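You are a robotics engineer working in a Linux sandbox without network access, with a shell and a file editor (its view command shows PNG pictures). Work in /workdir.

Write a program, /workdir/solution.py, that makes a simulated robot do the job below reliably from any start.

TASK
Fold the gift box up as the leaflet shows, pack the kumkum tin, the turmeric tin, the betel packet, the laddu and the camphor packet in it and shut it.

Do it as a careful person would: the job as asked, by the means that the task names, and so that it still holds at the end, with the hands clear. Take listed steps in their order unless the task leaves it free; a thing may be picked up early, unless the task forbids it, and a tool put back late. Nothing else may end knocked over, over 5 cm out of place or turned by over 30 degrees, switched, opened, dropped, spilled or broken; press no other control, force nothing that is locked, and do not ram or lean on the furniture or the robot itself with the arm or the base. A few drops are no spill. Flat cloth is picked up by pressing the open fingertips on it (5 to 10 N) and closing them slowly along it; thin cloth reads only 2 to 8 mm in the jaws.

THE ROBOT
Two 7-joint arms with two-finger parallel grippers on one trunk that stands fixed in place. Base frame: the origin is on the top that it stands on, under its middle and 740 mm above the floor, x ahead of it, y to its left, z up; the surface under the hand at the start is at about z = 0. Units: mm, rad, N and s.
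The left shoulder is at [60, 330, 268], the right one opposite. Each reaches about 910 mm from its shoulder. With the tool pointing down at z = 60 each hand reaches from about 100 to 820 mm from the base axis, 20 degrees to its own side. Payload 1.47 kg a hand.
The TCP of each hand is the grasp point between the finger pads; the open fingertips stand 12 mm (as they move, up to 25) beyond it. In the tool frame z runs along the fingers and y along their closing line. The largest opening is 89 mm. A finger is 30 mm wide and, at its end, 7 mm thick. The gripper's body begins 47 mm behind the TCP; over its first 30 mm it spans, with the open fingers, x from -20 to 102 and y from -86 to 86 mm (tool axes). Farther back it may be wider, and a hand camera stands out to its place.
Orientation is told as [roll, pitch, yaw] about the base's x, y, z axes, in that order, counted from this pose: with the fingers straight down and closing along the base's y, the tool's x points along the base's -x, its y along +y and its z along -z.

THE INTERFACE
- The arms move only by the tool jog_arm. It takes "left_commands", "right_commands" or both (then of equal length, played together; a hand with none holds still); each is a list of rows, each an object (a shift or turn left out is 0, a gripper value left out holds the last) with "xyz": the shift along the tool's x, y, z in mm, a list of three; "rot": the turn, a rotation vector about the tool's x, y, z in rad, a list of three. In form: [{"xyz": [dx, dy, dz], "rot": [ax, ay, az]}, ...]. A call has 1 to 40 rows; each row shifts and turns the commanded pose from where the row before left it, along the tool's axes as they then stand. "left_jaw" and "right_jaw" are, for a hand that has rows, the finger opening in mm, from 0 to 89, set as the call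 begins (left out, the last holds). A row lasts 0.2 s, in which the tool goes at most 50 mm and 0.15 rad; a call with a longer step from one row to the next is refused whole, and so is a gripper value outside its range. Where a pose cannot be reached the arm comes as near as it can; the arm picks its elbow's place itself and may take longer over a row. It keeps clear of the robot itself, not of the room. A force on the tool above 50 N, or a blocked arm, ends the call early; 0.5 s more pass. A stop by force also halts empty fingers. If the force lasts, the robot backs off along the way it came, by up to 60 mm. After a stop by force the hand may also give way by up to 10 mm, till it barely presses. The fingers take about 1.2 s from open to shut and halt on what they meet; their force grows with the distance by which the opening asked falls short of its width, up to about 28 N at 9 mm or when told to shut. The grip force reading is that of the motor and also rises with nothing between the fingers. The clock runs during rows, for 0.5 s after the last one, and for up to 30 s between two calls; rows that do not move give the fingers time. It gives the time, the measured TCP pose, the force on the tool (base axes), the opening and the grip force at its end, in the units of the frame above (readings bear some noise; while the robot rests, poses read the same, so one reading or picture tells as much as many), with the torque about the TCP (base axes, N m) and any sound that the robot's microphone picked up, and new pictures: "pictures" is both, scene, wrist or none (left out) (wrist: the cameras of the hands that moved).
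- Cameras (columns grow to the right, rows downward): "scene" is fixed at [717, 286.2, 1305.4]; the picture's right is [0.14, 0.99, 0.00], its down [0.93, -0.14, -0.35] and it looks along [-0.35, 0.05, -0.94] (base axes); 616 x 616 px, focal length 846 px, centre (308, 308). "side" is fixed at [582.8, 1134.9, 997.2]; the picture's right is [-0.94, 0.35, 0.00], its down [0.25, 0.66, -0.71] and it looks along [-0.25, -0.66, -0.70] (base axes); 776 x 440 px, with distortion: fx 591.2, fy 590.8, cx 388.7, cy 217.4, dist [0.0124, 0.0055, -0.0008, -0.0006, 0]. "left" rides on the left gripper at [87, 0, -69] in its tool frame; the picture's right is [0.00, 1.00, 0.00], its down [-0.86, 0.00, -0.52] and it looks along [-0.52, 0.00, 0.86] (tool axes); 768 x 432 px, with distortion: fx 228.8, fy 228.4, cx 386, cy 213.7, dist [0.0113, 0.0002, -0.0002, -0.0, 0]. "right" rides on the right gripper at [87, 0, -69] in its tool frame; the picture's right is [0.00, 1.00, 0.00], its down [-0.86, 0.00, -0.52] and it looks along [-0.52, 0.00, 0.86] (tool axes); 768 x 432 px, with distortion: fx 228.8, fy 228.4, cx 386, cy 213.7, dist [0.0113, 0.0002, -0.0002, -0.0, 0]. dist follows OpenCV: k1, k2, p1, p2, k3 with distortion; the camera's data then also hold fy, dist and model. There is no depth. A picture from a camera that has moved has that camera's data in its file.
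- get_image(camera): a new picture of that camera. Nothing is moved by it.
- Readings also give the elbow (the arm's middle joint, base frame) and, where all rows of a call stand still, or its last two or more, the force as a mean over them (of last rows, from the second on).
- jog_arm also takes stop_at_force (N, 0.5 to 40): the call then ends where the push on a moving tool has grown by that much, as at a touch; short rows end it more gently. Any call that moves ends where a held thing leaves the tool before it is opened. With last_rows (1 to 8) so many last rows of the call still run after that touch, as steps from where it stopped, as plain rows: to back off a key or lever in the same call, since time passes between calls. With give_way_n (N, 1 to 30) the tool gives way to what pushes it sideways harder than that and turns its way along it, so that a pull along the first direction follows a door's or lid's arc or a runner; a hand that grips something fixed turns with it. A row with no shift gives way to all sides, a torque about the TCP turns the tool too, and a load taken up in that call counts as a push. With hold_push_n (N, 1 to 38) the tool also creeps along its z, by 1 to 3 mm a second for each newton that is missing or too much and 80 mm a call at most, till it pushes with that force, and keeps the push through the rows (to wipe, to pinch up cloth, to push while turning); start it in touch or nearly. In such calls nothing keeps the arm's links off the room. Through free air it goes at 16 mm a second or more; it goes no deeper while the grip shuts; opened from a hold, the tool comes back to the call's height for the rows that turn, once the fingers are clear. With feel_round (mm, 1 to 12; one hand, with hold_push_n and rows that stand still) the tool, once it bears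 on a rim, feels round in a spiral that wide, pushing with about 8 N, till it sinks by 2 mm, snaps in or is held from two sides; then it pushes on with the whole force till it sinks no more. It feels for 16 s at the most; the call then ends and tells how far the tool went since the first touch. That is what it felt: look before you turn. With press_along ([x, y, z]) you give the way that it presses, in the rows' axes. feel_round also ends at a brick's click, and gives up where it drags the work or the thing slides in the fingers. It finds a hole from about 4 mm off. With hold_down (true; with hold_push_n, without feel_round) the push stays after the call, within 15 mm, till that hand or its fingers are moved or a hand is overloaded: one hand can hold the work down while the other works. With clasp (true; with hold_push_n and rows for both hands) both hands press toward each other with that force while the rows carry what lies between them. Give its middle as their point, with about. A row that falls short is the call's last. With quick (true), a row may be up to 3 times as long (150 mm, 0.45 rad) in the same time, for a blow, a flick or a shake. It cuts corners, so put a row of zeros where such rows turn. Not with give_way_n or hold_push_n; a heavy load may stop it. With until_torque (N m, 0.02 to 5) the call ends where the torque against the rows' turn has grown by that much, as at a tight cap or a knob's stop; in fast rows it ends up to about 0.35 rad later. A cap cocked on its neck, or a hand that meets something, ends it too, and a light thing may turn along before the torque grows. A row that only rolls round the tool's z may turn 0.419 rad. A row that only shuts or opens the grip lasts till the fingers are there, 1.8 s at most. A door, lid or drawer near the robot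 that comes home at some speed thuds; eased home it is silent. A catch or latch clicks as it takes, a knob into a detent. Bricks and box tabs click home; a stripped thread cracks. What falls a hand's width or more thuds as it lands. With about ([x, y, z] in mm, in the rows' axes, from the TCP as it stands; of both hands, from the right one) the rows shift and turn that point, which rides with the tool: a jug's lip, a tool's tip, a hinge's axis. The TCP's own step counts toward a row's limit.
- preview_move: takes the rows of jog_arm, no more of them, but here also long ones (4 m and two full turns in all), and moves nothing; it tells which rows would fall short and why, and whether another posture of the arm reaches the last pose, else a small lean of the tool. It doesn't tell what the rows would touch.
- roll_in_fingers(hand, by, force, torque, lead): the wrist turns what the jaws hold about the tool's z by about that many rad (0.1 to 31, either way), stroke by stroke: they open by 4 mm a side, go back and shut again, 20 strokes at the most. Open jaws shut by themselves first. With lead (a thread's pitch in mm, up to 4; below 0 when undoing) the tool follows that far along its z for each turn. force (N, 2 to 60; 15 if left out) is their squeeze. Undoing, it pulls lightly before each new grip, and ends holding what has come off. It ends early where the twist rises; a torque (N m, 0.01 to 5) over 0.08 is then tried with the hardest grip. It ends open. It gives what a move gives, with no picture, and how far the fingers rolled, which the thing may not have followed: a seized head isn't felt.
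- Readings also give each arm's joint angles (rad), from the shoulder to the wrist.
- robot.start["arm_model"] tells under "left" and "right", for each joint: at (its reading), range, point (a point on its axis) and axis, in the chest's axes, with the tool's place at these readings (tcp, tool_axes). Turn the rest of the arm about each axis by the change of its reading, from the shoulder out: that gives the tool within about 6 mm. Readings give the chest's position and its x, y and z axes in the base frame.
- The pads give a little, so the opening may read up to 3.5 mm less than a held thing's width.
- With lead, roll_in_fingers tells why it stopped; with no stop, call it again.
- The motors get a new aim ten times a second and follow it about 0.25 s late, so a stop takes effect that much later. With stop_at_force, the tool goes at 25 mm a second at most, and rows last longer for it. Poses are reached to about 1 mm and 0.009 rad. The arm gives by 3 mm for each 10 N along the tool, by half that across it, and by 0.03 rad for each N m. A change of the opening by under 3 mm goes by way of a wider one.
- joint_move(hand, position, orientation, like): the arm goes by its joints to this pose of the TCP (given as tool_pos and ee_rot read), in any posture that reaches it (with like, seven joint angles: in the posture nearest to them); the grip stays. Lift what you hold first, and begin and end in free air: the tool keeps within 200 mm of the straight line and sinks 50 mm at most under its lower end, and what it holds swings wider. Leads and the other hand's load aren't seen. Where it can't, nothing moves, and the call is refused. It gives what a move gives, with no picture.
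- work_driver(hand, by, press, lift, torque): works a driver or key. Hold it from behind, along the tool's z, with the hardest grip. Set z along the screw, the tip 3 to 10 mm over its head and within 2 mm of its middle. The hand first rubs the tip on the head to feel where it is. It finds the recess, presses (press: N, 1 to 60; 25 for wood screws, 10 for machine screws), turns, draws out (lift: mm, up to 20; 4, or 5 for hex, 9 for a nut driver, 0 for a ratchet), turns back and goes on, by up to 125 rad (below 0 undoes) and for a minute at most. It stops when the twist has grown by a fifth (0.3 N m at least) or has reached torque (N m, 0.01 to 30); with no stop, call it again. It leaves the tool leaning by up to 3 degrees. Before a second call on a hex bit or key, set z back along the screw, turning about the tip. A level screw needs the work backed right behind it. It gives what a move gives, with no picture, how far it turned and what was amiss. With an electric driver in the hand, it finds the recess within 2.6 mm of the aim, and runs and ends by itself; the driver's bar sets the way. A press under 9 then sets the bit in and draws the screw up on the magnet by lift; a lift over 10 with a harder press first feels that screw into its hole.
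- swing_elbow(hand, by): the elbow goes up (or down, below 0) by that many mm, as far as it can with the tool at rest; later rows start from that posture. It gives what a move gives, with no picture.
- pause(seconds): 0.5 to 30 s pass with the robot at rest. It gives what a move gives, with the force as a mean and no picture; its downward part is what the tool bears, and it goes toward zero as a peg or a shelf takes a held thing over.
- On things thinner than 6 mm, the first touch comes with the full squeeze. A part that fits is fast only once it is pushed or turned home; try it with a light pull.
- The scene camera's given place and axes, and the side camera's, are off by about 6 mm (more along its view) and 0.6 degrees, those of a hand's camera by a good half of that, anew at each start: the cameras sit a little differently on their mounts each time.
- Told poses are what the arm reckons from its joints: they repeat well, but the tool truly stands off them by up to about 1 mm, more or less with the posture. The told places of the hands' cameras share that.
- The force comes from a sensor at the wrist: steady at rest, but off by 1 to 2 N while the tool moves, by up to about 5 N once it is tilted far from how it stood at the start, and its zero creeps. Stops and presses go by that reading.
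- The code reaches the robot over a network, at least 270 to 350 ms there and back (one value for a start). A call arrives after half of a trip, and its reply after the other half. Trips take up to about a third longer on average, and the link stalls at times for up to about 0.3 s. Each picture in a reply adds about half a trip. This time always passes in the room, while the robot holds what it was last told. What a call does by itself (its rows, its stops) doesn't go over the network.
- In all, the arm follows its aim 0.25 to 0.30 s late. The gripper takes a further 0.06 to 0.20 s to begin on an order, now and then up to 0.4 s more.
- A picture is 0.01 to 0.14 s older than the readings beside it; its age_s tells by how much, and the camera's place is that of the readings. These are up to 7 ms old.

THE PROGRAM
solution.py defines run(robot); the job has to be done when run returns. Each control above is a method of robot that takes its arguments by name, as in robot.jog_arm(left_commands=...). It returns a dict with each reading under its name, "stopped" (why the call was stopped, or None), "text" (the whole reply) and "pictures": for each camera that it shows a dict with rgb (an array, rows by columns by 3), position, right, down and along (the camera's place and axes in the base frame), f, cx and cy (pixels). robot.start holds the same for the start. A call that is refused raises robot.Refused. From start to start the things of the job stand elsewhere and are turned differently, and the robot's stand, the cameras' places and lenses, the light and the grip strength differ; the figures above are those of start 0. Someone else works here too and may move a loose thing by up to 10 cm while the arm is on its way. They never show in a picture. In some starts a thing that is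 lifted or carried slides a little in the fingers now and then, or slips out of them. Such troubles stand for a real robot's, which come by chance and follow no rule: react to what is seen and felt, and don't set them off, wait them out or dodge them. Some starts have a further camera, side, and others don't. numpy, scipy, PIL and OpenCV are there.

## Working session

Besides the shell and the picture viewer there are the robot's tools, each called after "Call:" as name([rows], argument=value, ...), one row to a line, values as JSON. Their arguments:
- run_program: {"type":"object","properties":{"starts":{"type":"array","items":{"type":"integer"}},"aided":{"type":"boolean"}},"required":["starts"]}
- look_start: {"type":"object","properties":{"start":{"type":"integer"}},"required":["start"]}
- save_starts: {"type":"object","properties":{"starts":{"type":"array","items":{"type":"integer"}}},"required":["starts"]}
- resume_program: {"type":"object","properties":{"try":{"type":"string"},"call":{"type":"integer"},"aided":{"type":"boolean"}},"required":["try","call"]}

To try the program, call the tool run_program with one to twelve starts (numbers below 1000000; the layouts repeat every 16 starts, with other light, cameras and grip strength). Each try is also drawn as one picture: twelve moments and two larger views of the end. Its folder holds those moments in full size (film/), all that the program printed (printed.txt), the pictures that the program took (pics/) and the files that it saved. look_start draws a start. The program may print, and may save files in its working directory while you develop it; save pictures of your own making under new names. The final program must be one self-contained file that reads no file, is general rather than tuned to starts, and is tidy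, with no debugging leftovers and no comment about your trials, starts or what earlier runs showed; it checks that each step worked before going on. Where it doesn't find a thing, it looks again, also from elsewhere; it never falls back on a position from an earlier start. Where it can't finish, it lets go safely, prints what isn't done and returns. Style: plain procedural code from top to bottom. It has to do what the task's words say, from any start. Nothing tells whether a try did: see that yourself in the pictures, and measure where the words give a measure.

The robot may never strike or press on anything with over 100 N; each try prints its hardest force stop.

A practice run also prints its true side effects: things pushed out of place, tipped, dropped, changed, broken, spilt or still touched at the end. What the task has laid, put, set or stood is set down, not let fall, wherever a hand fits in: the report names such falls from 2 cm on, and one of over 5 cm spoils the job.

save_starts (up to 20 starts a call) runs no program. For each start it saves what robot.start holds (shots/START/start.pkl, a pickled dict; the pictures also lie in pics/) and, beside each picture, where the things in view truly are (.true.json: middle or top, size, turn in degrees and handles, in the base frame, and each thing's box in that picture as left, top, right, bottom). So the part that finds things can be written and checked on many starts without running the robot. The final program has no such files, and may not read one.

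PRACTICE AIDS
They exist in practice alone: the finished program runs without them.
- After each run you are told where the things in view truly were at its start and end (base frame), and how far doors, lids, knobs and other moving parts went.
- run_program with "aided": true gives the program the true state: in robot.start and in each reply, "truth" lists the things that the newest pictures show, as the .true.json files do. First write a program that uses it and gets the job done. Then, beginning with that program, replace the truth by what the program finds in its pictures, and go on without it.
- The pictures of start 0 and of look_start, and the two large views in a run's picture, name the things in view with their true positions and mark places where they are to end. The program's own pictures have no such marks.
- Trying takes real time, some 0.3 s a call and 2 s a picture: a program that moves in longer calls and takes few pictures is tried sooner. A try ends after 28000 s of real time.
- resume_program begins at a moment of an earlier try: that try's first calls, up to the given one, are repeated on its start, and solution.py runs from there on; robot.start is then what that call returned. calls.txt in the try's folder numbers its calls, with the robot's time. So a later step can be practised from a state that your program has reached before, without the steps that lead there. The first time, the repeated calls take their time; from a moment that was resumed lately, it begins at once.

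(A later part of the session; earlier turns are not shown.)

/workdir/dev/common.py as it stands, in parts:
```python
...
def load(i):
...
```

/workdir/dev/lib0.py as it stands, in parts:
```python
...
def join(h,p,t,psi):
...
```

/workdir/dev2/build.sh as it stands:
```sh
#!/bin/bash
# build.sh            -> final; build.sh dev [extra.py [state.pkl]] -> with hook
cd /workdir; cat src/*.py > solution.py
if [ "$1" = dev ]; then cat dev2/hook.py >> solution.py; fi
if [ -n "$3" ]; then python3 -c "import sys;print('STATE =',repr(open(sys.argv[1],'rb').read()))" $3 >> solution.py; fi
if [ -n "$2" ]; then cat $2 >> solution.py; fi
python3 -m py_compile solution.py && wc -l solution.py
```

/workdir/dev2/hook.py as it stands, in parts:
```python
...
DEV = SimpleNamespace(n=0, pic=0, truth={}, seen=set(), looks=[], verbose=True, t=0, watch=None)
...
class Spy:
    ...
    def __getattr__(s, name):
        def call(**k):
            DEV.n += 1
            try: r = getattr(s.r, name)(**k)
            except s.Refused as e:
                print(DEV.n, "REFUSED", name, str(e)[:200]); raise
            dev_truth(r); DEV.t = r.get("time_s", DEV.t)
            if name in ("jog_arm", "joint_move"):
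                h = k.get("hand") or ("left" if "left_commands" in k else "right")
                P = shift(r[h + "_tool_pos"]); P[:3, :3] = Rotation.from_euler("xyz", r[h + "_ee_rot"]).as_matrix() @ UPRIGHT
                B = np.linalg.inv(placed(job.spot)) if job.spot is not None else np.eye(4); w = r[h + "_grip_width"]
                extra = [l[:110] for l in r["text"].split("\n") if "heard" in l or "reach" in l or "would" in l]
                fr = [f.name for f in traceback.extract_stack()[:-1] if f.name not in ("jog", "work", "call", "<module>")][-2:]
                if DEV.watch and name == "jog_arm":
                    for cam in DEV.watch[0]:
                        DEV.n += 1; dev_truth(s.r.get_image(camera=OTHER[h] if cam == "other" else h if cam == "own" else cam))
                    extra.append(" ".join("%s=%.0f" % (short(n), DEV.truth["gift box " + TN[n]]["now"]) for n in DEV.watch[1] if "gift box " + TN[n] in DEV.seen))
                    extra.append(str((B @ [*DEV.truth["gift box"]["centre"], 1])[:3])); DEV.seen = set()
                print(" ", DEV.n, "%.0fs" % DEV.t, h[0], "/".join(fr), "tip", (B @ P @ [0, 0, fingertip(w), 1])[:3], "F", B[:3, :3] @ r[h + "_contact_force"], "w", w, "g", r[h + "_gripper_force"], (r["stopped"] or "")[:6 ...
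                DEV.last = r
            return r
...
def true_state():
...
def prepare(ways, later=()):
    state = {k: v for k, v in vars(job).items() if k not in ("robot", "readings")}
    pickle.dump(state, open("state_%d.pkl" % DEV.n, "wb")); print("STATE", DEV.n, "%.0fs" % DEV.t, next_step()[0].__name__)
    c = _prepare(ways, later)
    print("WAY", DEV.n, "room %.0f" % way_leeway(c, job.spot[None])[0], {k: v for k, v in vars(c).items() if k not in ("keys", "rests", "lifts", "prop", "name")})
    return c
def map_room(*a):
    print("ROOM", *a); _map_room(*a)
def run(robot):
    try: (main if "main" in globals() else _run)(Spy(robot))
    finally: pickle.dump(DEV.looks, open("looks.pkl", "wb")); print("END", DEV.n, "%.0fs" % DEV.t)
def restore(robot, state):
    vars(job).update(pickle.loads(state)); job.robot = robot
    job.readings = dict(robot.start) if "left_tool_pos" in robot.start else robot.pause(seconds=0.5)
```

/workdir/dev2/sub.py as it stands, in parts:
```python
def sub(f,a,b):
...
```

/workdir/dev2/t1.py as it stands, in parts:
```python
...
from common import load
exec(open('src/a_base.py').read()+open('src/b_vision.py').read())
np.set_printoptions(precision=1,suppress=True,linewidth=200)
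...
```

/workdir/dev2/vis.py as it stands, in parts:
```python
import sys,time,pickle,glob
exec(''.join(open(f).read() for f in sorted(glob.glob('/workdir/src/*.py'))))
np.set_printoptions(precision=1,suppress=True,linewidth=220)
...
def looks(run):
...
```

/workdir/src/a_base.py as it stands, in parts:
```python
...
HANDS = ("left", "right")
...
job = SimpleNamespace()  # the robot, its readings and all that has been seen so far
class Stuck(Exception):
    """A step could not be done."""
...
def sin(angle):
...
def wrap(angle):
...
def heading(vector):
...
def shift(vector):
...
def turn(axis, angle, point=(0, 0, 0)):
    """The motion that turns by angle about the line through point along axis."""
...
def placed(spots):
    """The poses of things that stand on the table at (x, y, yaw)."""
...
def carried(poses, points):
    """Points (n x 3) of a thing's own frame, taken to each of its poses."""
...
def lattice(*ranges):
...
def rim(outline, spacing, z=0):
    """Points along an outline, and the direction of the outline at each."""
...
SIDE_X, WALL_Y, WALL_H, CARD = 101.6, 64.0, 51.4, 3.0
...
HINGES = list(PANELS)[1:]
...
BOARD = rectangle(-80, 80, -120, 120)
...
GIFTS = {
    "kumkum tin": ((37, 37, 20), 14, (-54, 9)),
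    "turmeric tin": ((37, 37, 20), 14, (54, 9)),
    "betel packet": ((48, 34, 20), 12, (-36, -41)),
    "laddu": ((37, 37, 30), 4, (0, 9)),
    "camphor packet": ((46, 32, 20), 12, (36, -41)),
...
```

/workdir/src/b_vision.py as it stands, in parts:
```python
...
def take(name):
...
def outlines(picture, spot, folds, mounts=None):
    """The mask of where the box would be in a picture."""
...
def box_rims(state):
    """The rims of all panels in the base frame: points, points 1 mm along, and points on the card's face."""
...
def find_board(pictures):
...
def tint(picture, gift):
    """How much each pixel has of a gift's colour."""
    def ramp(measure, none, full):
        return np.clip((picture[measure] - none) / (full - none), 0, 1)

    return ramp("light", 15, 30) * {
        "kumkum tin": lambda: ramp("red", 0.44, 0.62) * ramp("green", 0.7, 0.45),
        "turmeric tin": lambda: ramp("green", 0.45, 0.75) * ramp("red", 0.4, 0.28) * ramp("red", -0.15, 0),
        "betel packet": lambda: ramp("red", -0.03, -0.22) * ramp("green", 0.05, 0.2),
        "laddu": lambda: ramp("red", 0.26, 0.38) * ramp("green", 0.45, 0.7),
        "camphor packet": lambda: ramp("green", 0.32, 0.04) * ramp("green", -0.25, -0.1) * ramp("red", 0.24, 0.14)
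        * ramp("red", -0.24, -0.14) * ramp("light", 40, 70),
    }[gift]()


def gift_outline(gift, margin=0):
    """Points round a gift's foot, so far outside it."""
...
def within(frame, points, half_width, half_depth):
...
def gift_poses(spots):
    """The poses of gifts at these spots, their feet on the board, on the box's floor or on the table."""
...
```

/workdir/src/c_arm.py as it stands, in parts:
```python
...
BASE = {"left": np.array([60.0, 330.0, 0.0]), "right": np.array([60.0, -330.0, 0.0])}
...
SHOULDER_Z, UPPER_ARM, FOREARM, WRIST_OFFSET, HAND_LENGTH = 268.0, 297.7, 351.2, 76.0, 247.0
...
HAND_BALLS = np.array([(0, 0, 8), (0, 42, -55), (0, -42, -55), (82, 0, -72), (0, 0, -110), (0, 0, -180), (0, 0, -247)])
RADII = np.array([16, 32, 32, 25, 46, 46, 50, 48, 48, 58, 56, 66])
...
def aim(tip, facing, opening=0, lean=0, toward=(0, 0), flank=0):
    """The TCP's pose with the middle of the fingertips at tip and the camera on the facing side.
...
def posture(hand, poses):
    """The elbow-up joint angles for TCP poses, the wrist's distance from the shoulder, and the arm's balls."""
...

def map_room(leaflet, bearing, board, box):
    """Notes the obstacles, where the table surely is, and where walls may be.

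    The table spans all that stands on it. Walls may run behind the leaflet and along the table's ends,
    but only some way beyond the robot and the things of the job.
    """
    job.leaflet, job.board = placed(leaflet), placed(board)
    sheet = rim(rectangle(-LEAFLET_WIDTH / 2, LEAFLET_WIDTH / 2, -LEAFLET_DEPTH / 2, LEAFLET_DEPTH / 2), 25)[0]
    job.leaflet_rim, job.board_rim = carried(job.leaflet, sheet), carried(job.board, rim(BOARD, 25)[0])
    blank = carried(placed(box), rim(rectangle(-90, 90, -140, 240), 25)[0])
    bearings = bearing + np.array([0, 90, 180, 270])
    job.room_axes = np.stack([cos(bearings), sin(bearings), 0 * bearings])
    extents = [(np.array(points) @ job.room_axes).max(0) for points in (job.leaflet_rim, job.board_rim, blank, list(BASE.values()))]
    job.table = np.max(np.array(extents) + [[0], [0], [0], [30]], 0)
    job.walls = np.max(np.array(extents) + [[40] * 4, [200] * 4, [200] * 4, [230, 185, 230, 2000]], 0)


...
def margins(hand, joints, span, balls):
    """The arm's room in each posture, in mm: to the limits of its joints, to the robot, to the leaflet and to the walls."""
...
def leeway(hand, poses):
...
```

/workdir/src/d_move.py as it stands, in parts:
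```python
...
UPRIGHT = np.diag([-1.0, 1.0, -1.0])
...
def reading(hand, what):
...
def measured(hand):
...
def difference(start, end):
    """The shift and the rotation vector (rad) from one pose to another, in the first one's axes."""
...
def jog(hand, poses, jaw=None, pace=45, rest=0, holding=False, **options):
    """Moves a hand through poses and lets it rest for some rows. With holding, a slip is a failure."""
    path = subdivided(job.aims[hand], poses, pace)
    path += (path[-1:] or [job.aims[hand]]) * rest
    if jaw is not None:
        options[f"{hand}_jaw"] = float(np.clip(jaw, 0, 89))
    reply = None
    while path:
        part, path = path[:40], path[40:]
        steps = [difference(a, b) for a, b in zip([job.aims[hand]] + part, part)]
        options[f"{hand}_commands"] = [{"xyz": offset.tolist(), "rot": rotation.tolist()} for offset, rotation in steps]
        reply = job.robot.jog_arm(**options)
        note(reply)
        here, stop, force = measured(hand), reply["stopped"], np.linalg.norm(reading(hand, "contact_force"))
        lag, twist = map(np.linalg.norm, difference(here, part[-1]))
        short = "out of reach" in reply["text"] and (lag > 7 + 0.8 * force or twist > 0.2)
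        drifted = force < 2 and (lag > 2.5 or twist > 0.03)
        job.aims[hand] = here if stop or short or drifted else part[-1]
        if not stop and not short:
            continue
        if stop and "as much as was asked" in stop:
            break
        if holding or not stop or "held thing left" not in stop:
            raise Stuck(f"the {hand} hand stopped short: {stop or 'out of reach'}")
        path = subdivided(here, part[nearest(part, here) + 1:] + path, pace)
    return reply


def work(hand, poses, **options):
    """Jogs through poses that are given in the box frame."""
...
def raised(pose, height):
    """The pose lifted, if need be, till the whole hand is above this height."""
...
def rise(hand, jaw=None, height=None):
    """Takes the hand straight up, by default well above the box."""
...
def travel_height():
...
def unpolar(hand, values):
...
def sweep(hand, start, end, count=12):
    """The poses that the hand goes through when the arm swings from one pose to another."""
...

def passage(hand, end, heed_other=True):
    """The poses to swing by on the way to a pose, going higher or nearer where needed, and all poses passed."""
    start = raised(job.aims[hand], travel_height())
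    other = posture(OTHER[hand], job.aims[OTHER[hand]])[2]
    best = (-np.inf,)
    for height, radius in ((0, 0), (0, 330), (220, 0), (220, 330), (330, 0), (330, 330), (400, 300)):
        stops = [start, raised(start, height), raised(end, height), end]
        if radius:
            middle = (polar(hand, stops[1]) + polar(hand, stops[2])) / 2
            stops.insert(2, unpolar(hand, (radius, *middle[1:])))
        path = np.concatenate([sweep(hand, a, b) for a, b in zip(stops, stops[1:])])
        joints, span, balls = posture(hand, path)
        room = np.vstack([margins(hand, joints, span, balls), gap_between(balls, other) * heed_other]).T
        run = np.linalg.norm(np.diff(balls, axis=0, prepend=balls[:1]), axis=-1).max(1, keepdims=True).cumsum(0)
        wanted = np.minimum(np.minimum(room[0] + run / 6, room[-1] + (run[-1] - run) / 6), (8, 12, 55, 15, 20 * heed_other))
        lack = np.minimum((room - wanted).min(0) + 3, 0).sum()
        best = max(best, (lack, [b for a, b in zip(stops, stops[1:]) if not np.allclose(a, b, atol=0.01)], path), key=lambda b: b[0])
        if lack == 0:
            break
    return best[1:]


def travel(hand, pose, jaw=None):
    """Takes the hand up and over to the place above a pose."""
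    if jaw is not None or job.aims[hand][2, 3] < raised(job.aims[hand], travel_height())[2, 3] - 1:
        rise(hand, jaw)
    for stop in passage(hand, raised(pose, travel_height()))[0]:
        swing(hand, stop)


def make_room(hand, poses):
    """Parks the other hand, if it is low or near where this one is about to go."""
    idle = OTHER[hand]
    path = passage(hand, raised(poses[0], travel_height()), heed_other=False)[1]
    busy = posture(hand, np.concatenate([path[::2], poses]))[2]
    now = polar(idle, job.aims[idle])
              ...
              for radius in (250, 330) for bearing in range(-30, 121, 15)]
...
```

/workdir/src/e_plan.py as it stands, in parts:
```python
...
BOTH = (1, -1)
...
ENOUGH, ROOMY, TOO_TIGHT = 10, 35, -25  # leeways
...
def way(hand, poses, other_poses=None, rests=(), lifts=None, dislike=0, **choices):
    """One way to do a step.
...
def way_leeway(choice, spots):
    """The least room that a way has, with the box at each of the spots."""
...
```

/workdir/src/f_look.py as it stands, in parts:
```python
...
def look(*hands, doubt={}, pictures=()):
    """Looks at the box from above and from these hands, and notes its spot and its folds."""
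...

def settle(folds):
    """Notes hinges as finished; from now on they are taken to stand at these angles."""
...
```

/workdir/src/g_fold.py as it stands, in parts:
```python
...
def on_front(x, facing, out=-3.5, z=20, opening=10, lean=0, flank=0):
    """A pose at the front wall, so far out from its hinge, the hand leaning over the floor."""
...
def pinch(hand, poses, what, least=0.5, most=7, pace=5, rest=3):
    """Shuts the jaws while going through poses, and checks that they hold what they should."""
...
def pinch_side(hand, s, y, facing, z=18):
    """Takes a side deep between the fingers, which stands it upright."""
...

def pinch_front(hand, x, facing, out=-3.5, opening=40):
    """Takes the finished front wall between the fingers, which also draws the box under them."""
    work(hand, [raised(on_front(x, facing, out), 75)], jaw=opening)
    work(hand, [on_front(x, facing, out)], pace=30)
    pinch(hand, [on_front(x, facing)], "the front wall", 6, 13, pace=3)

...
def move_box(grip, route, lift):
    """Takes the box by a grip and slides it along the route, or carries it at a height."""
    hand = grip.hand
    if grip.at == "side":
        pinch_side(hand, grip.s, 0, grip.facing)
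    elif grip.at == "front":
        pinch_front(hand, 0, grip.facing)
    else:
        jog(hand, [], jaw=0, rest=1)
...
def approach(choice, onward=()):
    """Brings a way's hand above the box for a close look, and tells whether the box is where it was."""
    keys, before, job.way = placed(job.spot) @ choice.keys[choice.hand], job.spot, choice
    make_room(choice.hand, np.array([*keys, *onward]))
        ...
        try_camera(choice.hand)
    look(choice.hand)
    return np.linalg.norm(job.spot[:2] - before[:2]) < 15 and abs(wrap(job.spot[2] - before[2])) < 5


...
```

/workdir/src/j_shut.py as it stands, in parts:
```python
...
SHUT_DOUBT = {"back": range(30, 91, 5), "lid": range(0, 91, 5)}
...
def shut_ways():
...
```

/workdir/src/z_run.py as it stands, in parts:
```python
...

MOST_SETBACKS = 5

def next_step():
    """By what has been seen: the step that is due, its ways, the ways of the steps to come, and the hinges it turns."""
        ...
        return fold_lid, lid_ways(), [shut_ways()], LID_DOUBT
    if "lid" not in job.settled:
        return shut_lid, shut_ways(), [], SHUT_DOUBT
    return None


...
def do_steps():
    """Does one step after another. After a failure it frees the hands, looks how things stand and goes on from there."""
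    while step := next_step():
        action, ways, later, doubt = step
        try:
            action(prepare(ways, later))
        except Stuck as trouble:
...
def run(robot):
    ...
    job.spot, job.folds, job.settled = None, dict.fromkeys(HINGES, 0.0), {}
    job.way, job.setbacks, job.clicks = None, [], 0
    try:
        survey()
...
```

```bash
cd /workdir; cat > src/i_pack.py <<'EOF'
# ---------------------------------------------------------------- packing the gifts

SEEN = 0.5  # the score from which a gift counts as seen
GRIP_HEIGHT, OVER_WALLS = 4, 70  # of the fingertips: above a gift's foot, and above the table while carrying


def spot_gift(pictures, gift, near, reach):
    """Notes where the pictures show a gift, and tells whether they do."""
    spot, score = find_gift(pictures, gift, near, reach)
    job.gifts.pop(gift, None)
    if score > SEEN:
        job.gifts[gift] = spot
    return score > SEEN


def seek(gift):
    """Looks for the gifts from above the board, then from other places, till this one is seen."""
    board, box = job.board[:3, 3], placed(job.spot)[:3, 3]
    for hand, part in [(hand, part) for part in (0, 1, 0.5) for hand in sorted(HANDS, key=lambda hand: np.linalg.norm(BASE[hand] - board))]:
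        offset = board + part * (box - board) - BASE[hand]
        views = np.array([unpolar(hand, (np.clip(np.linalg.norm(offset) - short, 250, 600), heading(offset), 260 + HAND_LENGTH, 0, 0, roll))
                          for short in (0, 80, 160, 240) for roll in (0, 60, -60, 120, -120)])
        view = views[np.minimum(leeway(hand, views), ROOMY).argmax()]
        if leeway(hand, view) < ENOUGH:
            continue
        make_room(hand, [view])
        travel(hand, view)
        pictures = [take("scene"), take(hand)]
        spot, score = find_board(pictures)
        if score > 1.2:
            note_board(spot)
        for other in GIFTS:
            if other not in job.packed:
                spot_gift(pictures, other, (board + box) / 2, np.linalg.norm(board - box) / 2 + 250)
        if gift in job.gifts:
            return
    raise Stuck(f"the {gift} cannot be found")


def finger_room(poses, opening, gift):
    """The gap that a hand keeps from the box and the other gifts as it comes down to each pose."""
    points = [box_rims(np.array([*job.spot, *(job.folds[name] for name in HINGES)]))[0]]
    points += [carried(gift_poses(spot[None])[0], gift_outline(other) + 18 * Z) for other, spot in job.gifts.items() if other != gift]
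    points = np.concatenate(points)
    points = points[(points[:, 2] > 10) & (np.linalg.norm(points[:, :2] - job.gifts[gift][:2], axis=1) < 200)]
    fingers = [(x, s * (opening / 2 + 4 + max(-z, 0) / 2), z) for x in (-10, 0, 10) for s in BOTH for z in (16, 4, -8, -20)]
    balls, radii = np.concatenate([fingers, HAND_BALLS[1:4]]), np.append([5] * len(fingers), RADII[1:4])
    return np.min([(np.linalg.norm(carried(shift(z * Z) @ poses, balls)[:, :, None] - points, axis=-1) - radii[:, None]).min((1, 2), initial=99)
                   for z in (0, 25, 50)], 0)


def best_grip(hand, gift):
    """The best grip that a hand has on a gift: its pose, the gift's measures between and along the fingers, and its leeway."""
    (length, width, _), frame = GIFTS[gift][0], gift_poses(job.gifts[gift][None])[0]
    yaws, leans = lattice(range(0, 360, 90 if "packet" in gift else 15), (0, 10, -10, 20, -20, 30, -30)).T
    spans = np.where(yaws % 180 == 90, width, length)
    poses = np.array([frame @ turn(Z, yaw) @ aim((0, 0, GRIP_HEIGHT + 13 * abs(sin(lean))), (0, 1), span, lean, (0, 1))
                      for yaw, lean, span in zip(yaws, leans, spans)])
    rooms = np.min([leeway(hand, poses), leeway(hand, shift(OVER_WALLS * Z) @ poses), ENOUGH + 2 * finger_room(poses, length + 12, gift)], 0)
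    effort = np.abs(posture(hand, poses)[0][:, 6] - posture(hand, job.aims[hand])[0][6]) / 30
    best = np.argmax(np.minimum(rooms, 25) + np.minimum(rooms, ENOUGH) - 0.8 * np.abs(leans) - (length - spans) - effort)
    return SimpleNamespace(pose=poses[best], span=spans[best], depth=length + width - spans[best], room=rooms[best])


def in_place(gift, facing, span, depth):
    """The hand as it sets a gift into its place in the box, the fingers closing along the box."""
    x, front = GIFTS[gift][2]
    return aim((x, front + depth / 2, CARD + GRIP_HEIGHT), (0, facing), span)


def pack_ways(gift):
    grips = {hand: best_grip(hand, gift) for hand in HANDS}
    best = min(max(grip.room for grip in grips.values()), ENOUGH + 10)
    return [way(hand, [in_place(gift, facing, grip.span, grip.depth)], dislike=2 * max(best - grip.room, 0), gift=gift, facing=facing)
            for hand, grip in grips.items() for facing in BOTH if grip.room > best - 20]


def reach_gift(hand, gift, end):
    """Brings the open hand down round a gift, after a close look at whether it is still there, and gives the grip."""
    grip = best_grip(hand, gift)
    for _ in range(4):
        hover = shift(OVER_WALLS * Z) @ grip.pose
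        make_room(hand, [grip.pose, *sweep(hand, hover, raised(end, OVER_WALLS))])
        travel(hand, hover)
        jog(hand, [hover], jaw=grip.span + 16)
        if not spot_gift([take("scene"), take(hand)], gift, job.gifts[gift], 130):
            raise Stuck(f"the {gift} is no longer there")
        grip = best_grip(hand, gift)
        if grip.room < TOO_TIGHT:
            raise Stuck(f"the {hand} hand cannot get at the {gift}")
        offset, rotation = map(np.linalg.norm, difference(hover, shift(OVER_WALLS * Z) @ grip.pose))
        if offset < 20 and rotation < 0.6:
            jog(hand, [shift(40 * Z) @ grip.pose], jaw=grip.span + 12, pace=20, rest=1)
            if not lower(hand, grip.pose):
                raise Stuck(f"the fingers met something above the {gift}")
            return grip
    raise Stuck(f"the {gift} does not keep still")


def lower(hand, pose, holding=False):
    """Goes down to a pose, stopping at a touch, and tells whether it came near it."""
    if jog(hand, [pose], pace=4, stop_at_force=4, holding=holding)["stopped"]:
        jog(hand, [shift(3 * Z) @ job.aims[hand]], holding=holding)
    return measured(hand)[2, 3] < pose[2, 3] + 11


def take_gently(hand, gift, span):
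    """Shuts the jaws step by step till they hold a gift with the force that it bears."""
    force, opening = GIFTS[gift][1], span + 4 - GIFTS[gift][1] / 2
    while opening > span - 12 - force / 3:
        jog(hand, [], jaw=opening, rest=3)
        lack = force - reading(hand, "gripper_force")
        if lack < force / 4:
            return
        opening -= lack / 3.3
    raise Stuck(f"the {hand} hand missed the {gift}")


def holds(hand):
    return reading(hand, "gripper_force") > 1.5 and reading(hand, "grip_width") > 12


def carry(hand, end):
    """Takes a gift to the place above a pose: just over the walls or, where the lid is in the way, over that."""
    for height in (OVER_WALLS, travel_height()):
        path = passage(hand, raised(end, height), height)[1]
        if not within(placed(job.spot) @ shift(175 * Y), path[:, :3, 3], 200, 125).any():
            break
    jog(hand, path, pace=35, holding=True)


def set_down(hand, pose):
    """Lowers a gift till it stands, and lets go of it."""
    jog(hand, [raised(pose, OVER_WALLS - 8)], pace=20, holding=True)
    if not lower(hand, shift(9 * Z) @ pose, holding=True):
        raise Stuck("something is in the way of a gift")
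    jog(hand, [shift(-2 * Z) @ pose], pace=0.8, stop_at_force=1.5, holding=True)
    if not holds(hand):
        raise Stuck("a gift slipped before it stood")
    jog(hand, [], jaw=reading(hand, "grip_width") + 8, rest=2)
    jog(hand, [shift(30 * Z) @ job.aims[hand]], pace=10)
    rise(hand)


def pack_gift(choice):
    """Takes a gift from where it is and stands it in its place in the box; failing that, back where it was."""
    hand, gift = choice.hand, choice.gift
    grip = reach_gift(hand, gift, placed(job.spot) @ choice.keys[hand][0])
    place = in_place(gift, choice.facing, grip.span, grip.depth)
    del job.gifts[gift]
    take_gently(hand, gift, grip.span)
    try:
        carry(hand, placed(job.spot) @ place)
        if not box_in_place(hand):
            raise Stuck("the box has been moved")
        set_down(hand, placed(job.spot) @ place)
    except Stuck:
        jog(hand, [], rest=2)
        if holds(hand):
            carry(hand, grip.pose)
            set_down(hand, grip.pose)
        raise
    job.packed.append(gift)
    job.gifts[gift] = np.array([*(placed(job.spot) @ place)[:2, 3], job.spot[2] + 90 * (grip.span < grip.depth)])


EOF
cat > /tmp/e4.py <<'EOF'
exec(open('/workdir/dev2/sub.py').read())
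sub('b_vision.py','''ramp("red", 0.44, 0.62) * ramp("green", 0.7, 0.45),''','''ramp("red", 0.4, 0.56) * ramp("green", 0.7, 0.45) * ramp("green", -0.25, -0.1),''')
sub('b_vision.py','''ramp("red", 0.4, 0.28) * ramp("red", -0.15, 0),''','''ramp("red", 0.4, 0.28) * ramp("red", -0.15, 0)
        * (1 - cv2.dilate(outlines(picture, job.spot, job.folds), np.ones((7, 7)))),''')
sub('c_arm.py','''def map_room(''','''def note_board(spot):
    job.board, job.board_rim = placed(spot), carried(placed(spot), rim(BOARD, 25)[0])


def map_room(''')
sub('c_arm.py','''    job.leaflet, job.board = placed(leaflet), placed(board)
''','''    note_board(board)
''')
sub('c_arm.py','''    job.leaflet_rim, job.board_rim = carried(job.leaflet, sheet), carried(job.board, rim(BOARD, 25)[0])
''','''    job.leaflet, job.leaflet_rim = placed(leaflet), carried(placed(leaflet), sheet)
''')
sub('d_move.py','''def passage(hand, end, heed_other=True):
    """The poses to swing by on the way to a pose, going higher or nearer where needed, and all poses passed."""
    start = raised(job.aims[hand], travel_height())
''','''def passage(hand, end, lowest, heed_other=True):
    """The poses to swing by on the way to a pose, going higher or nearer where needed, and all poses passed."""
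    start = raised(job.aims[hand], lowest)
''')
sub('d_move.py','''        path = np.concatenate([sweep(hand, a, b) for a, b in zip(stops, stops[1:])])
''','''        stops = [b for a, b in zip(stops, stops[1:]) if not np.allclose(a, b, atol=0.01)]
        path = np.concatenate([[start], *(sweep(hand, a, b) for a, b in zip([start] + stops, stops))])
''')
sub('d_move.py','''(lack, [b for a, b in zip(stops, stops[1:]) if not np.allclose(a, b, atol=0.01)], path), key=lambda b: b[0])''','''(lack, stops, path), key=lambda option: option[0])''')
sub('d_move.py','passage(hand, raised(pose, travel_height()))[0]','passage(hand, raised(pose, travel_height()), travel_height())[0]')
sub('d_move.py','passage(hand, raised(poses[0], travel_height()), heed_other=False)','passage(hand, raised(poses[0], travel_height()), travel_height(), heed_other=False)')
sub('f_look.py','''def settle(folds):''','''def box_in_place(hand):
    """Looks at the box from a hand, and tells whether it is still where it was."""
    before = job.spot
    look(hand)
    return np.linalg.norm(job.spot[:2] - before[:2]) < 15 and abs(wrap(job.spot[2] - before[2])) < 5


def settle(folds):''')
sub('g_fold.py','keys, before, job.way = placed(job.spot) @ choice.keys[choice.hand], job.spot, choice','keys, job.way = placed(job.spot) @ choice.keys[choice.hand], choice')
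sub('g_fold.py','''    look(choice.hand)
    return np.linalg.norm(job.spot[:2] - before[:2]) < 15 and abs(wrap(job.spot[2] - before[2])) < 5
''','''    return box_in_place(choice.hand)
''')
sub('g_fold.py','def pinch_front(hand, x, facing, out=-3.5, opening=40):','def pinch_front(hand, x, facing, out=-3.5, opening=40, z=20):')
sub('g_fold.py','''    work(hand, [on_front(x, facing, out)], pace=30)
    pinch(hand, [on_front(x, facing)], "the front wall"''','''    work(hand, [on_front(x, facing, out, z)], pace=30)
    pinch(hand, [on_front(x, facing, z=z)], "the front wall"''')
sub('g_fold.py','''    hand = grip.hand
    if grip.at == "side":
        pinch_side(hand, grip.s, 0, grip.facing)
    elif grip.at == "front":
        pinch_front(hand, 0, grip.facing)
''','''    hand, z = grip.hand, 29 if job.packed else 18
    if grip.at == "side":
        pinch_side(hand, grip.s, 0, grip.facing, z)
    elif grip.at == "front":
        pinch_front(hand, 0, grip.facing, z=z)
''')
sub('z_run.py','''    if "lid" not in job.settled:''','''    if waiting := [gift for gift in GIFTS if gift not in job.packed]:
        if waiting[0] not in job.gifts:
            seek(waiting[0])
        ways = [pack_ways(gift) for gift in waiting if gift in job.gifts]
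        return pack_gift, ways[0], ways[1:] + [shut_ways()], {}
    if "lid" not in job.settled:''')
sub('z_run.py','''    while step := next_step():
        action, ways, later, doubt = step
        try:
''','''    while "lid" not in job.settled:
        action, ways, later, doubt = next_step()
        try:
''')
sub('z_run.py','''    if "lid" not in job.settled:
        return shut_lid, shut_ways(), [], SHUT_DOUBT
    return None
''','''    return shut_lid, shut_ways(), [], SHUT_DOUBT
''')
sub('z_run.py','''    job.way, job.setbacks, job.clicks = None, [], 0
''','''    job.gifts, job.packed, job.way, job.setbacks, job.clicks = {}, [], None, [], 0
''')
sub('z_run.py','MOST_SETBACKS = 5','MOST_SETBACKS = 6')
s=open('/workdir/dev2/hook.py').read()
s=s.replace('print("STATE", DEV.n, "%.0fs" % DEV.t, next_step()[0].__name__)','print("STATE", DEV.n, "%.0fs" % DEV.t)')
s=s.replace('''print("WAY", DEV.n, "room''','''print("WAY", DEV.n, sys._getframe(1).f_locals.get("action", prepare).__name__, "room''')
s=s.replace('''def map_room(*a):''','''_find_gift = find_gift
def find_gift(pictures, gift, near, reach):
    spot, score = _find_gift(pictures, gift, near, reach); t = DEV.truth.get(gift)
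    if not DEV.looks or DEV.looks[-1]["n"] != DEV.n:
        DEV.looks.append(dict(pictures=[{k: (cv2.imencode(".png", v)[1] if k == "rgb" else v) for k, v in p.items() if k not in ("red", "green", "yellow", "light")} for p in pictures],
                              doubt={}, spot=job.spot, folds=dict(job.folds), mounts=job.mounts, weight=job.mount_weight, truth=true_state(), n=DEV.n, things=dict(DEV.truth), board=job.board))
    print("LOOK", DEV.n, gift, spot, "score %.2f" % score, "" if spot is None or not t else "err %s z %.0f" % (np.append(spot[:2] - t["centre"][:2], (spot[2] - t["yaw"] + 90) % 180 - 90), t["centre"][2]))
    return spot, score
def map_room(*a):''')
s=s.replace('''    finally: pickle.dump''','''    finally:
        if DEV.truth.get("gift box"):
            B = np.linalg.inv(placed(true_state()[0])); print("END gifts", *[(B @ [*DEV.truth[g]["centre"], 1])[:3].round() for g in GIFTS if g in DEV.truth])
        pickle.dump''')
s=s.replace('''job.robot = robot
''','''job.robot = robot
    if not hasattr(job, "settled"): job.settled = {n: job.folds[n] for n in HINGES if n not in ("back", "lid", "flap")}
    if not hasattr(job, "gifts"): job.gifts, job.packed = {}, []
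''')
open('/workdir/dev2/hook.py','w').write(s)
EOF
python3 /tmp/e4.py
cat > dev2/go.py <<'EOF'
def main(robot):
    restore(robot, STATE)
    try: do_steps()
    except Stuck as trouble: print("Not done", trouble)
EOF
ls runs/094_start9/state_* | tr '\n' ' '; grep -n STATE runs/094_start9/printed.txt | tail -2
```

```text
runs/094_start9/state_134.pkl runs/094_start9/state_154.pkl runs/094_start9/state_166.pkl runs/094_start9/state_179.pkl runs/094_start9/state_200.pkl runs/094_start9/state_224.pkl runs/094_start9/state_249.pkl runs/094_start9/state_320.pkl runs/094_start9/state_358.pkl runs/094_start9/state_383.pkl runs/094_start9/state_433.pkl runs/094_start9/state_61.pkl runs/094_start9/state_7.pkl runs/094_start9/state_82.pkl 366:STATE 383 743s fold_lid
415:STATE 433 855s shut_lid
```

```bash
cd /workdir; cat > dev2/mock.py <<'EOF'
import sys,time,pickle,glob,json
exec(''.join(open(f).read() for f in sorted(glob.glob('/workdir/src/*.py'))))
np.set_printoptions(precision=0,suppress=True,linewidth=200)
M=pickle.load(open('/workdir/dev/layouts.pkl','rb'))
log=[]
class Fake:
    class Refused(Exception): pass
    def __init__(s): s.P={h:job.aims[h] for h in HANDS}; s.w={h:89 for h in HANDS}; s.rows=0; s.calls=0
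    def reply(s):
        r=dict(stopped=None,text='')
        for h in HANDS:
            r.update({h+'_tool_pos':s.P[h][:3,3],h+'_ee_rot':Rotation.from_matrix(s.P[h][:3,:3]@UPRIGHT).as_euler('xyz'),h+'_contact_force':np.zeros(3),h+'_grip_width':max(s.w[h],36),h+'_gripper_force':3.1*max(37-s.w[h],0)})
        return r
    def jog_arm(s,**k):
        s.calls+=1
        for h in HANDS:
            s.w[h]=k.get(h+'_jaw',s.w[h])
            for c in k.get(h+'_commands',[]):
                assert np.linalg.norm(c['xyz'])<=50 and np.linalg.norm(c['rot'])<=0.15
                T=shift(c['xyz']); T[:3,:3]=Rotation.from_rotvec(c['rot']).as_matrix(); s.P[h]=s.P[h]@T; s.rows+=1
                m=margins(h,*posture(h,s.P[h]))
                if m.min()<-5: log.append('!%s%s'%(h[0],m))
        return s.reply()
    def joint_move(s,hand,position,orientation,like):
        s.calls+=1; s.P[hand]=shift(position); s.P[hand][:3,:3]=Rotation.from_euler('xyz',orientation).as_matrix()@UPRIGHT; return s.reply()
def take(name): return None
def look(*a,**k): pass
def find_board(p): return None,0
def find_gift(p,gift,near,reach): return G[gift],1
_approach=approach
def approach(c,onward=()):
    if hasattr(c,'gift'): return _approach(c)
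    job.aims[c.hand]=job.robot.P[c.hand]=raised(placed(job.spot)@c.keys[c.hand][0],110); return True
def move_box(g,route,lift):
    log.append('%s(%s%s n%d>%s)'%('CARRY' if lift else 'move',g.hand[0],g.at[:2],len(route),np.array([*route[-1][:2],wrap(route[-1][2])]))); job.spot=route[-1]
    if g.at=='side': job.folds['side',g.s]=max(job.folds['side',g.s],50)
def mk(name,upd,fin):
    def f(c):
        log.append('%s:%s%.0f'%(name,c.hand[0],way_leeway(c,job.spot[None])[0])); (settle if fin else job.folds.update)(upd(c))
        if name=='ear':
            b=placed(job.spot)@turn(Z,c.s*c.t*7,(c.s*SIDE_X,c.t*61,0)); job.spot=np.array([*b[:2,3],heading(b[:3,0])])
    return f
lift_side=mk('lift',lambda c:{('side',c.s):50},0); crease_side=mk('crease',lambda c:{('side',c.s):88},1); fold_ear=mk('ear',lambda c:{('ear',c.s,c.t):83},1)
tip_forward=mk('tipf',lambda c:{'front':24},0); fold_front=mk('FRONT',lambda c:dict(front=90,top=72,inner=107),1); tip_back=mk('tipb',lambda c:{'back':15},0)
fold_lid=mk('LID',lambda c:{'back':37,'flap':58,('wing',1):97,('wing',-1):97},1); shut_lid=mk('SHUT',lambda c:{'lid':90},1)
_pack=pack_gift
def pack_gift(c):
    g=best_grip(c.hand,c.gift); log.append('%s:%s%.0f/%.0f%s'%(c.gift[:3],c.hand[0],way_leeway(c,job.spot[None])[0],g.room,'' if g.pose[2,2]<-.999 else 'L%.0f'%np.degrees(np.arccos(-g.pose[2,2])))); _pack(c)
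def free_hands(): raise Stuck('no room')
for i in map(int,sys.argv[1:]):
    m=M[i]; map_room(m['leaflet'],m['bearing'],m['board'],m['box']); t=time.time(); log=[]; G={}
    for j in (i,i+16):
        for f in glob.glob('/workdir/shots/%d/pics/*.true.json'%j):
            T=json.load(open(f)); T=T['things'] if isinstance(T,dict) else T
            G.update({x['name']:np.array([*x['centre'][:2],x['yaw']]) for x in T if x['name'] in GIFTS})
    job.spot,job.folds=m['box'].copy(),dict.fromkeys(HINGES,0.); job.aims={h:unpolar(h,(300,0,570,0,0,0)) for h in HANDS}
    job.settled,job.setbacks,job.way,job.gifts,job.packed,job.untried_cameras,job.clicks={},[],None,{},[],set(),0
    job.robot=Fake(); job.readings=job.robot.reply()
    try: do_steps()
    except Stuck as e: log.append('STUCK %s'%e)
    print(i,'t%.0f'%(time.time()-t),'calls',job.robot.calls,'rows',job.robot.rows,' '.join(log)[:900],flush=True)
EOF
(python3 dev2/mock.py 9 0 1 2 4 7 10 11 > /tmp/m1.txt 2>&1 &) ; timeout 550 python3 dev2/mock.py 6 3 5 12 13 14 15 8; sleep 20; cat /tmp/m1.txt
```

```text
6 t21 calls 82 rows 416 lift:l39 crease:l73 lift:l19 crease:l33 ear:l52 ear:l98 ear:l41 ear:l27 tipf:l37 CARRY(lsi n36>[ 304.  -45. -150.]) FRONT:l30 move(rfr n9>[ 259.   75. -142.]) tipb:l31 LID:r29 kum:l29/45 tur:l103/98 bet:l54/60 lad:l82/77 cam:l80/109 move(rfr n5>[ 289.   15. -127.]) SHUT:r36
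3 t29 calls 84 rows 470 lift:r85 move(rsi n8>[ 443. -698.  -56.]) crease:r39 lift:r26 crease:r45 ear:r70 ear:r66 ear:r59 ear:r56 move(rsi n4>[ 490. -682.  -48.]) tipf:r38 CARRY(rsi n54>[310.  38. -33.]) FRONT:r31 move(rfr n15>[ 250.   68. -138.]) tipb:r72 LID:r26 kum:l103/65 tur:l98/49L10 bet:l75/19L20 lad:l103/27L10 cam:r63/106 move(rfr n6>[ 310.   68. -176.]) SHUT:r49
5 t12 calls 88 rows 510 move(lfl n8>[ 302. -132.   90.]) lift:l42 crease:l42 lift:l42 crease:l42 ear:l42 ear:r46 ear:r67 ear:l14 move(rsi n17>[ 272.  -39. -158.]) tipf:l35 FRONT:l26 move(rfr n3>[ 242.  -24. -158.]) tipb:r25 LID:r12 kum:r65/70 tur:r65/82 bet:r65/31L10 lad:r65/29 cam:r65/27L20 move(rfr n3>[ 257.  -24. -172.]) SHUT:r40
12 t12 calls 81 rows 396 lift:l36 move(lsi n18>[336. 236. 116.]) crease:l40 move(rsi n3>[336. 206. 124.]) lift:r17 crease:r42 ear:l60 ear:l60 ear:r16 move(rsi n5>[358. 211. 125.]) ear:r24 tipf:l14 FRONT:l13 tipb:l52 LID:l30 kum:l67/71 tur:l40/75 bet:l60/58 lad:l87/124 cam:l76/113 move(rsi n8>[303. 269. 176.]) SHUT:r37
13 t12 calls 82 rows 417 lift:l35 crease:l44 lift:l52 crease:l61 ear:l36 ear:l34 move(rsi n11>[305. 207. 132.]) ear:l35 move(rsi n2>[335. 209. 133.]) ear:r16 move(rsi n3>[308. 238. 140.]) tipf:l22 move(rsi n3>[323. 223. 132.]) FRONT:l8 tipb:l34 move(rfr n2>[338. 223. 132.]) LID:l11 kum:l44/82 tur:l16/74 bet:l52/60 lad:l66/79 cam:l58/117 move(lfr n9>[293. 313. 178.]) SHUT:r31
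14 t24 calls 89 rows 457 lift:r69 crease:r40 lift:l24 crease:l39 ear:r41 ear:l49 ear:l93 move(rsi n8>[ 322. -123.   73.]) ear:l36 move(rsi n15>[286.  31. -24.]) tipf:r40 FRONT:r25 move(rfr n3>[271.   1. -16.]) tipb:r42 move(rfr n4>[301. -29. -24.]) LID:l22 kum:r38/37L20 tur:r38/38L20 bet:r38/60 lad:r38/19 cam:r38/103 SHUT:l28
15 t19 calls 89 rows 456 lift:r36 crease:r49 lift:r38 crease:r21 ear:r45 ear:l32 move(rsi n10>[ 338. -160.   67.]) ear:r50 ear:l40 move(rsi n16>[317.  27. -30.]) tipf:r35 FRONT:r28 move(rfr n6>[272. -48. -30.]) tipb:r41 LID:l28 kum:r99/57L10 tur:r99/61 bet:r99/60 lad:r99/96 cam:r99/115 move(rfr n4>[272. -18.  -8.]) SHUT:l35
Trying again, as there is no room to work on the box.
8 t5 calls 0 rows 0 lift:r-4 STUCK no room
9 t14 calls 81 rows 393 lift:l88 crease:l66 lift:l14 crease:l33 ear:l112 ear:l50 ear:r32 move(rsi n6>[325.   2.  54.]) ear:r36 move(rsi n12>[315.  33. -28.]) tipf:r37 FRONT:r26 move(rfr n4>[285. -12. -20.]) tipb:r37 LID:l18 kum:r72/40L20 tur:r72/28L30 bet:r72/60 lad:r72/37L10 cam:r72/57 SHUT:l31
0 t20 calls 87 rows 481 lift:r-4 move(rsi n25>[235. 180.  56.]) crease:r33 lift:l23 crease:r45 ear:r50 ear:r44 move(rsi n12>[245. 105. 130.]) ear:l42 move(rsi n22>[200.  92. -19.]) ear:l78 move(rsi n5>[219. 108. -12.]) tipf:r-1 move(rsi n3>[204.  93. -19.]) FRONT:r7 tipb:l29 move(rfr n3>[189.  63. -27.]) LID:l-8 !l[125.  -5. 236. 384.] !l[133.  -5. 252. 384.] !l[133.  -5. 268. 384.] kum:r19/46L30 tur:r80/43L20 bet:l39/60 lad:l60/82 cam:l83/144 move(rfr n6>[264. 108. -42.]) SHUT:l33
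1 t11 calls 82 rows 408 lift:l38 crease:l54 lift:r36 crease:l30 ear:r41 ear:r46 move(rsi n14>[336. 227. 128.]) ear:l42 move(rsi n2>[351. 213. 129.]) ear:r21 tipf:l15 move(rsi n2>[340. 226. 128.]) FRONT:l20 tipb:l31 move(rfr n2>[340. 241. 136.]) LID:l11 kum:l59/70 tur:l12/114 bet:l70/60 lad:l62/94 cam:l55/111 move(lfr n8>[ 310.  331. -180.]) SHUT:r33
2 t23 calls 85 rows 521 move(rfl n8>[147.  31. -82.]) lift:r19 move(rsi n2>[147.  31. -90.]) crease:l22 move(lsi n22>[282. -89.   0.]) lift:r26 crease:r40 ear:r44 ear:r63 ear:l25 ear:l23 tipf:r31 move(rsi n14>[ 342. -271.   53.]) FRONT:r19 tipb:r19 move(rfr n3>[ 342. -271.   38.]) LID:r1 !l[162. -10. 282. 265.] !l[152. -14. 297. 265.] !l[139. -10. 313. 265.] kum:l33/24L10 tur:l33/41 bet:l27/35L20 !l[ -7.  62. 195. 164.] !l[ -7.  62. 195. 164.] lad:l33/25L10 cam:l33/23 move(rfr n5>[ 327. -256.    8.]) SHUT:l36
4 t20 calls 107 rows 646 move(rfl n33>[ 307. -206.  166.]) lift:r61 crease:r54 move(rsi n19>[ 367. -251.   54.]) lift:r31 crease:r50 ear:r50 ear:r45 ear:r38 ear:l17 move(rsi n5>[ 324. -189.   61.]) tipf:r24 FRONT:r26 tipb:r37 move(rfr n4>[ 369. -204.   54.]) LID:r25 kum:l76/68 tur:l59/74 bet:l63/39 !l[ -9. 115. 120. 168.] !l[-17. 101. 134. 195.] !l[-26.  88. 162. 222.] !l[-16.  88. 162. 222.] !l[ -6.  88. 162. 222.] lad:l96/82 cam:l89/105 move(rsi n7>[ 369. -264.    8.]) SHUT:l41
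7 t16 calls 83 rows 401 move(rfl n3>[159. -62. -93.]) lift:l22 crease:r36 move(rsi n16>[ 294. -122.  177.]) lift:r27 crease:l29 ear:r63 ear:r54 ear:l12 move(rsi n6>[ 270.  -62. -175.]) ear:l26 tipf:l44 FRONT:l16 tipb:r86 move(rfr n3>[ 245.  -21. -168.]) LID:r-3 kum:r103/29L20 tur:r77/30L10 bet:r64/59 lad:r101/49 cam:r70/67 SHUT:r33
10 t22 calls 81 rows 447 lift:r74 crease:r31 lift:r17 move(rsi n2>[ 514. -618.  -44.]) crease:r51 ear:r88 ear:r50 ear:r111 ear:r49 tipf:r41 CARRY(rsi n52>[290.  43. -30.]) FRONT:r30 move(rfr n19>[380.  58. 106.]) tipb:r35 LID:l26 kum:r67/68 tur:r82/64 bet:r82/60 lad:r89/93 cam:r45/111 move(rsi n13>[485. -32.  30.]) SHUT:l37
11 t16 calls 81 rows 429 lift:l13 move(rsi n10>[261. 121. 112.]) crease:r24 move(rsi n4>[291.  91. 120.]) lift:r26 crease:r31 ear:r31 ear:l34 ear:r21 move(rsi n4>[255. 115. 120.]) ear:r39 move(rsi n10>[204.  27. 180.]) tipf:l27 move(rsi n10>[249.  87. 127.]) FRONT:r39 move(rfr n25>[189.  27. -38.]) tipb:l14 move(rfr n4>[234.  57. -38.]) LID:l-5 kum:r52/85 tur:r29/75 bet:r56/59 lad:r71/79 cam:r28/98 SHUT:l25
```

```bash
cd /workdir; dev2/build.sh dev
```

```text
1879 solution.py
```

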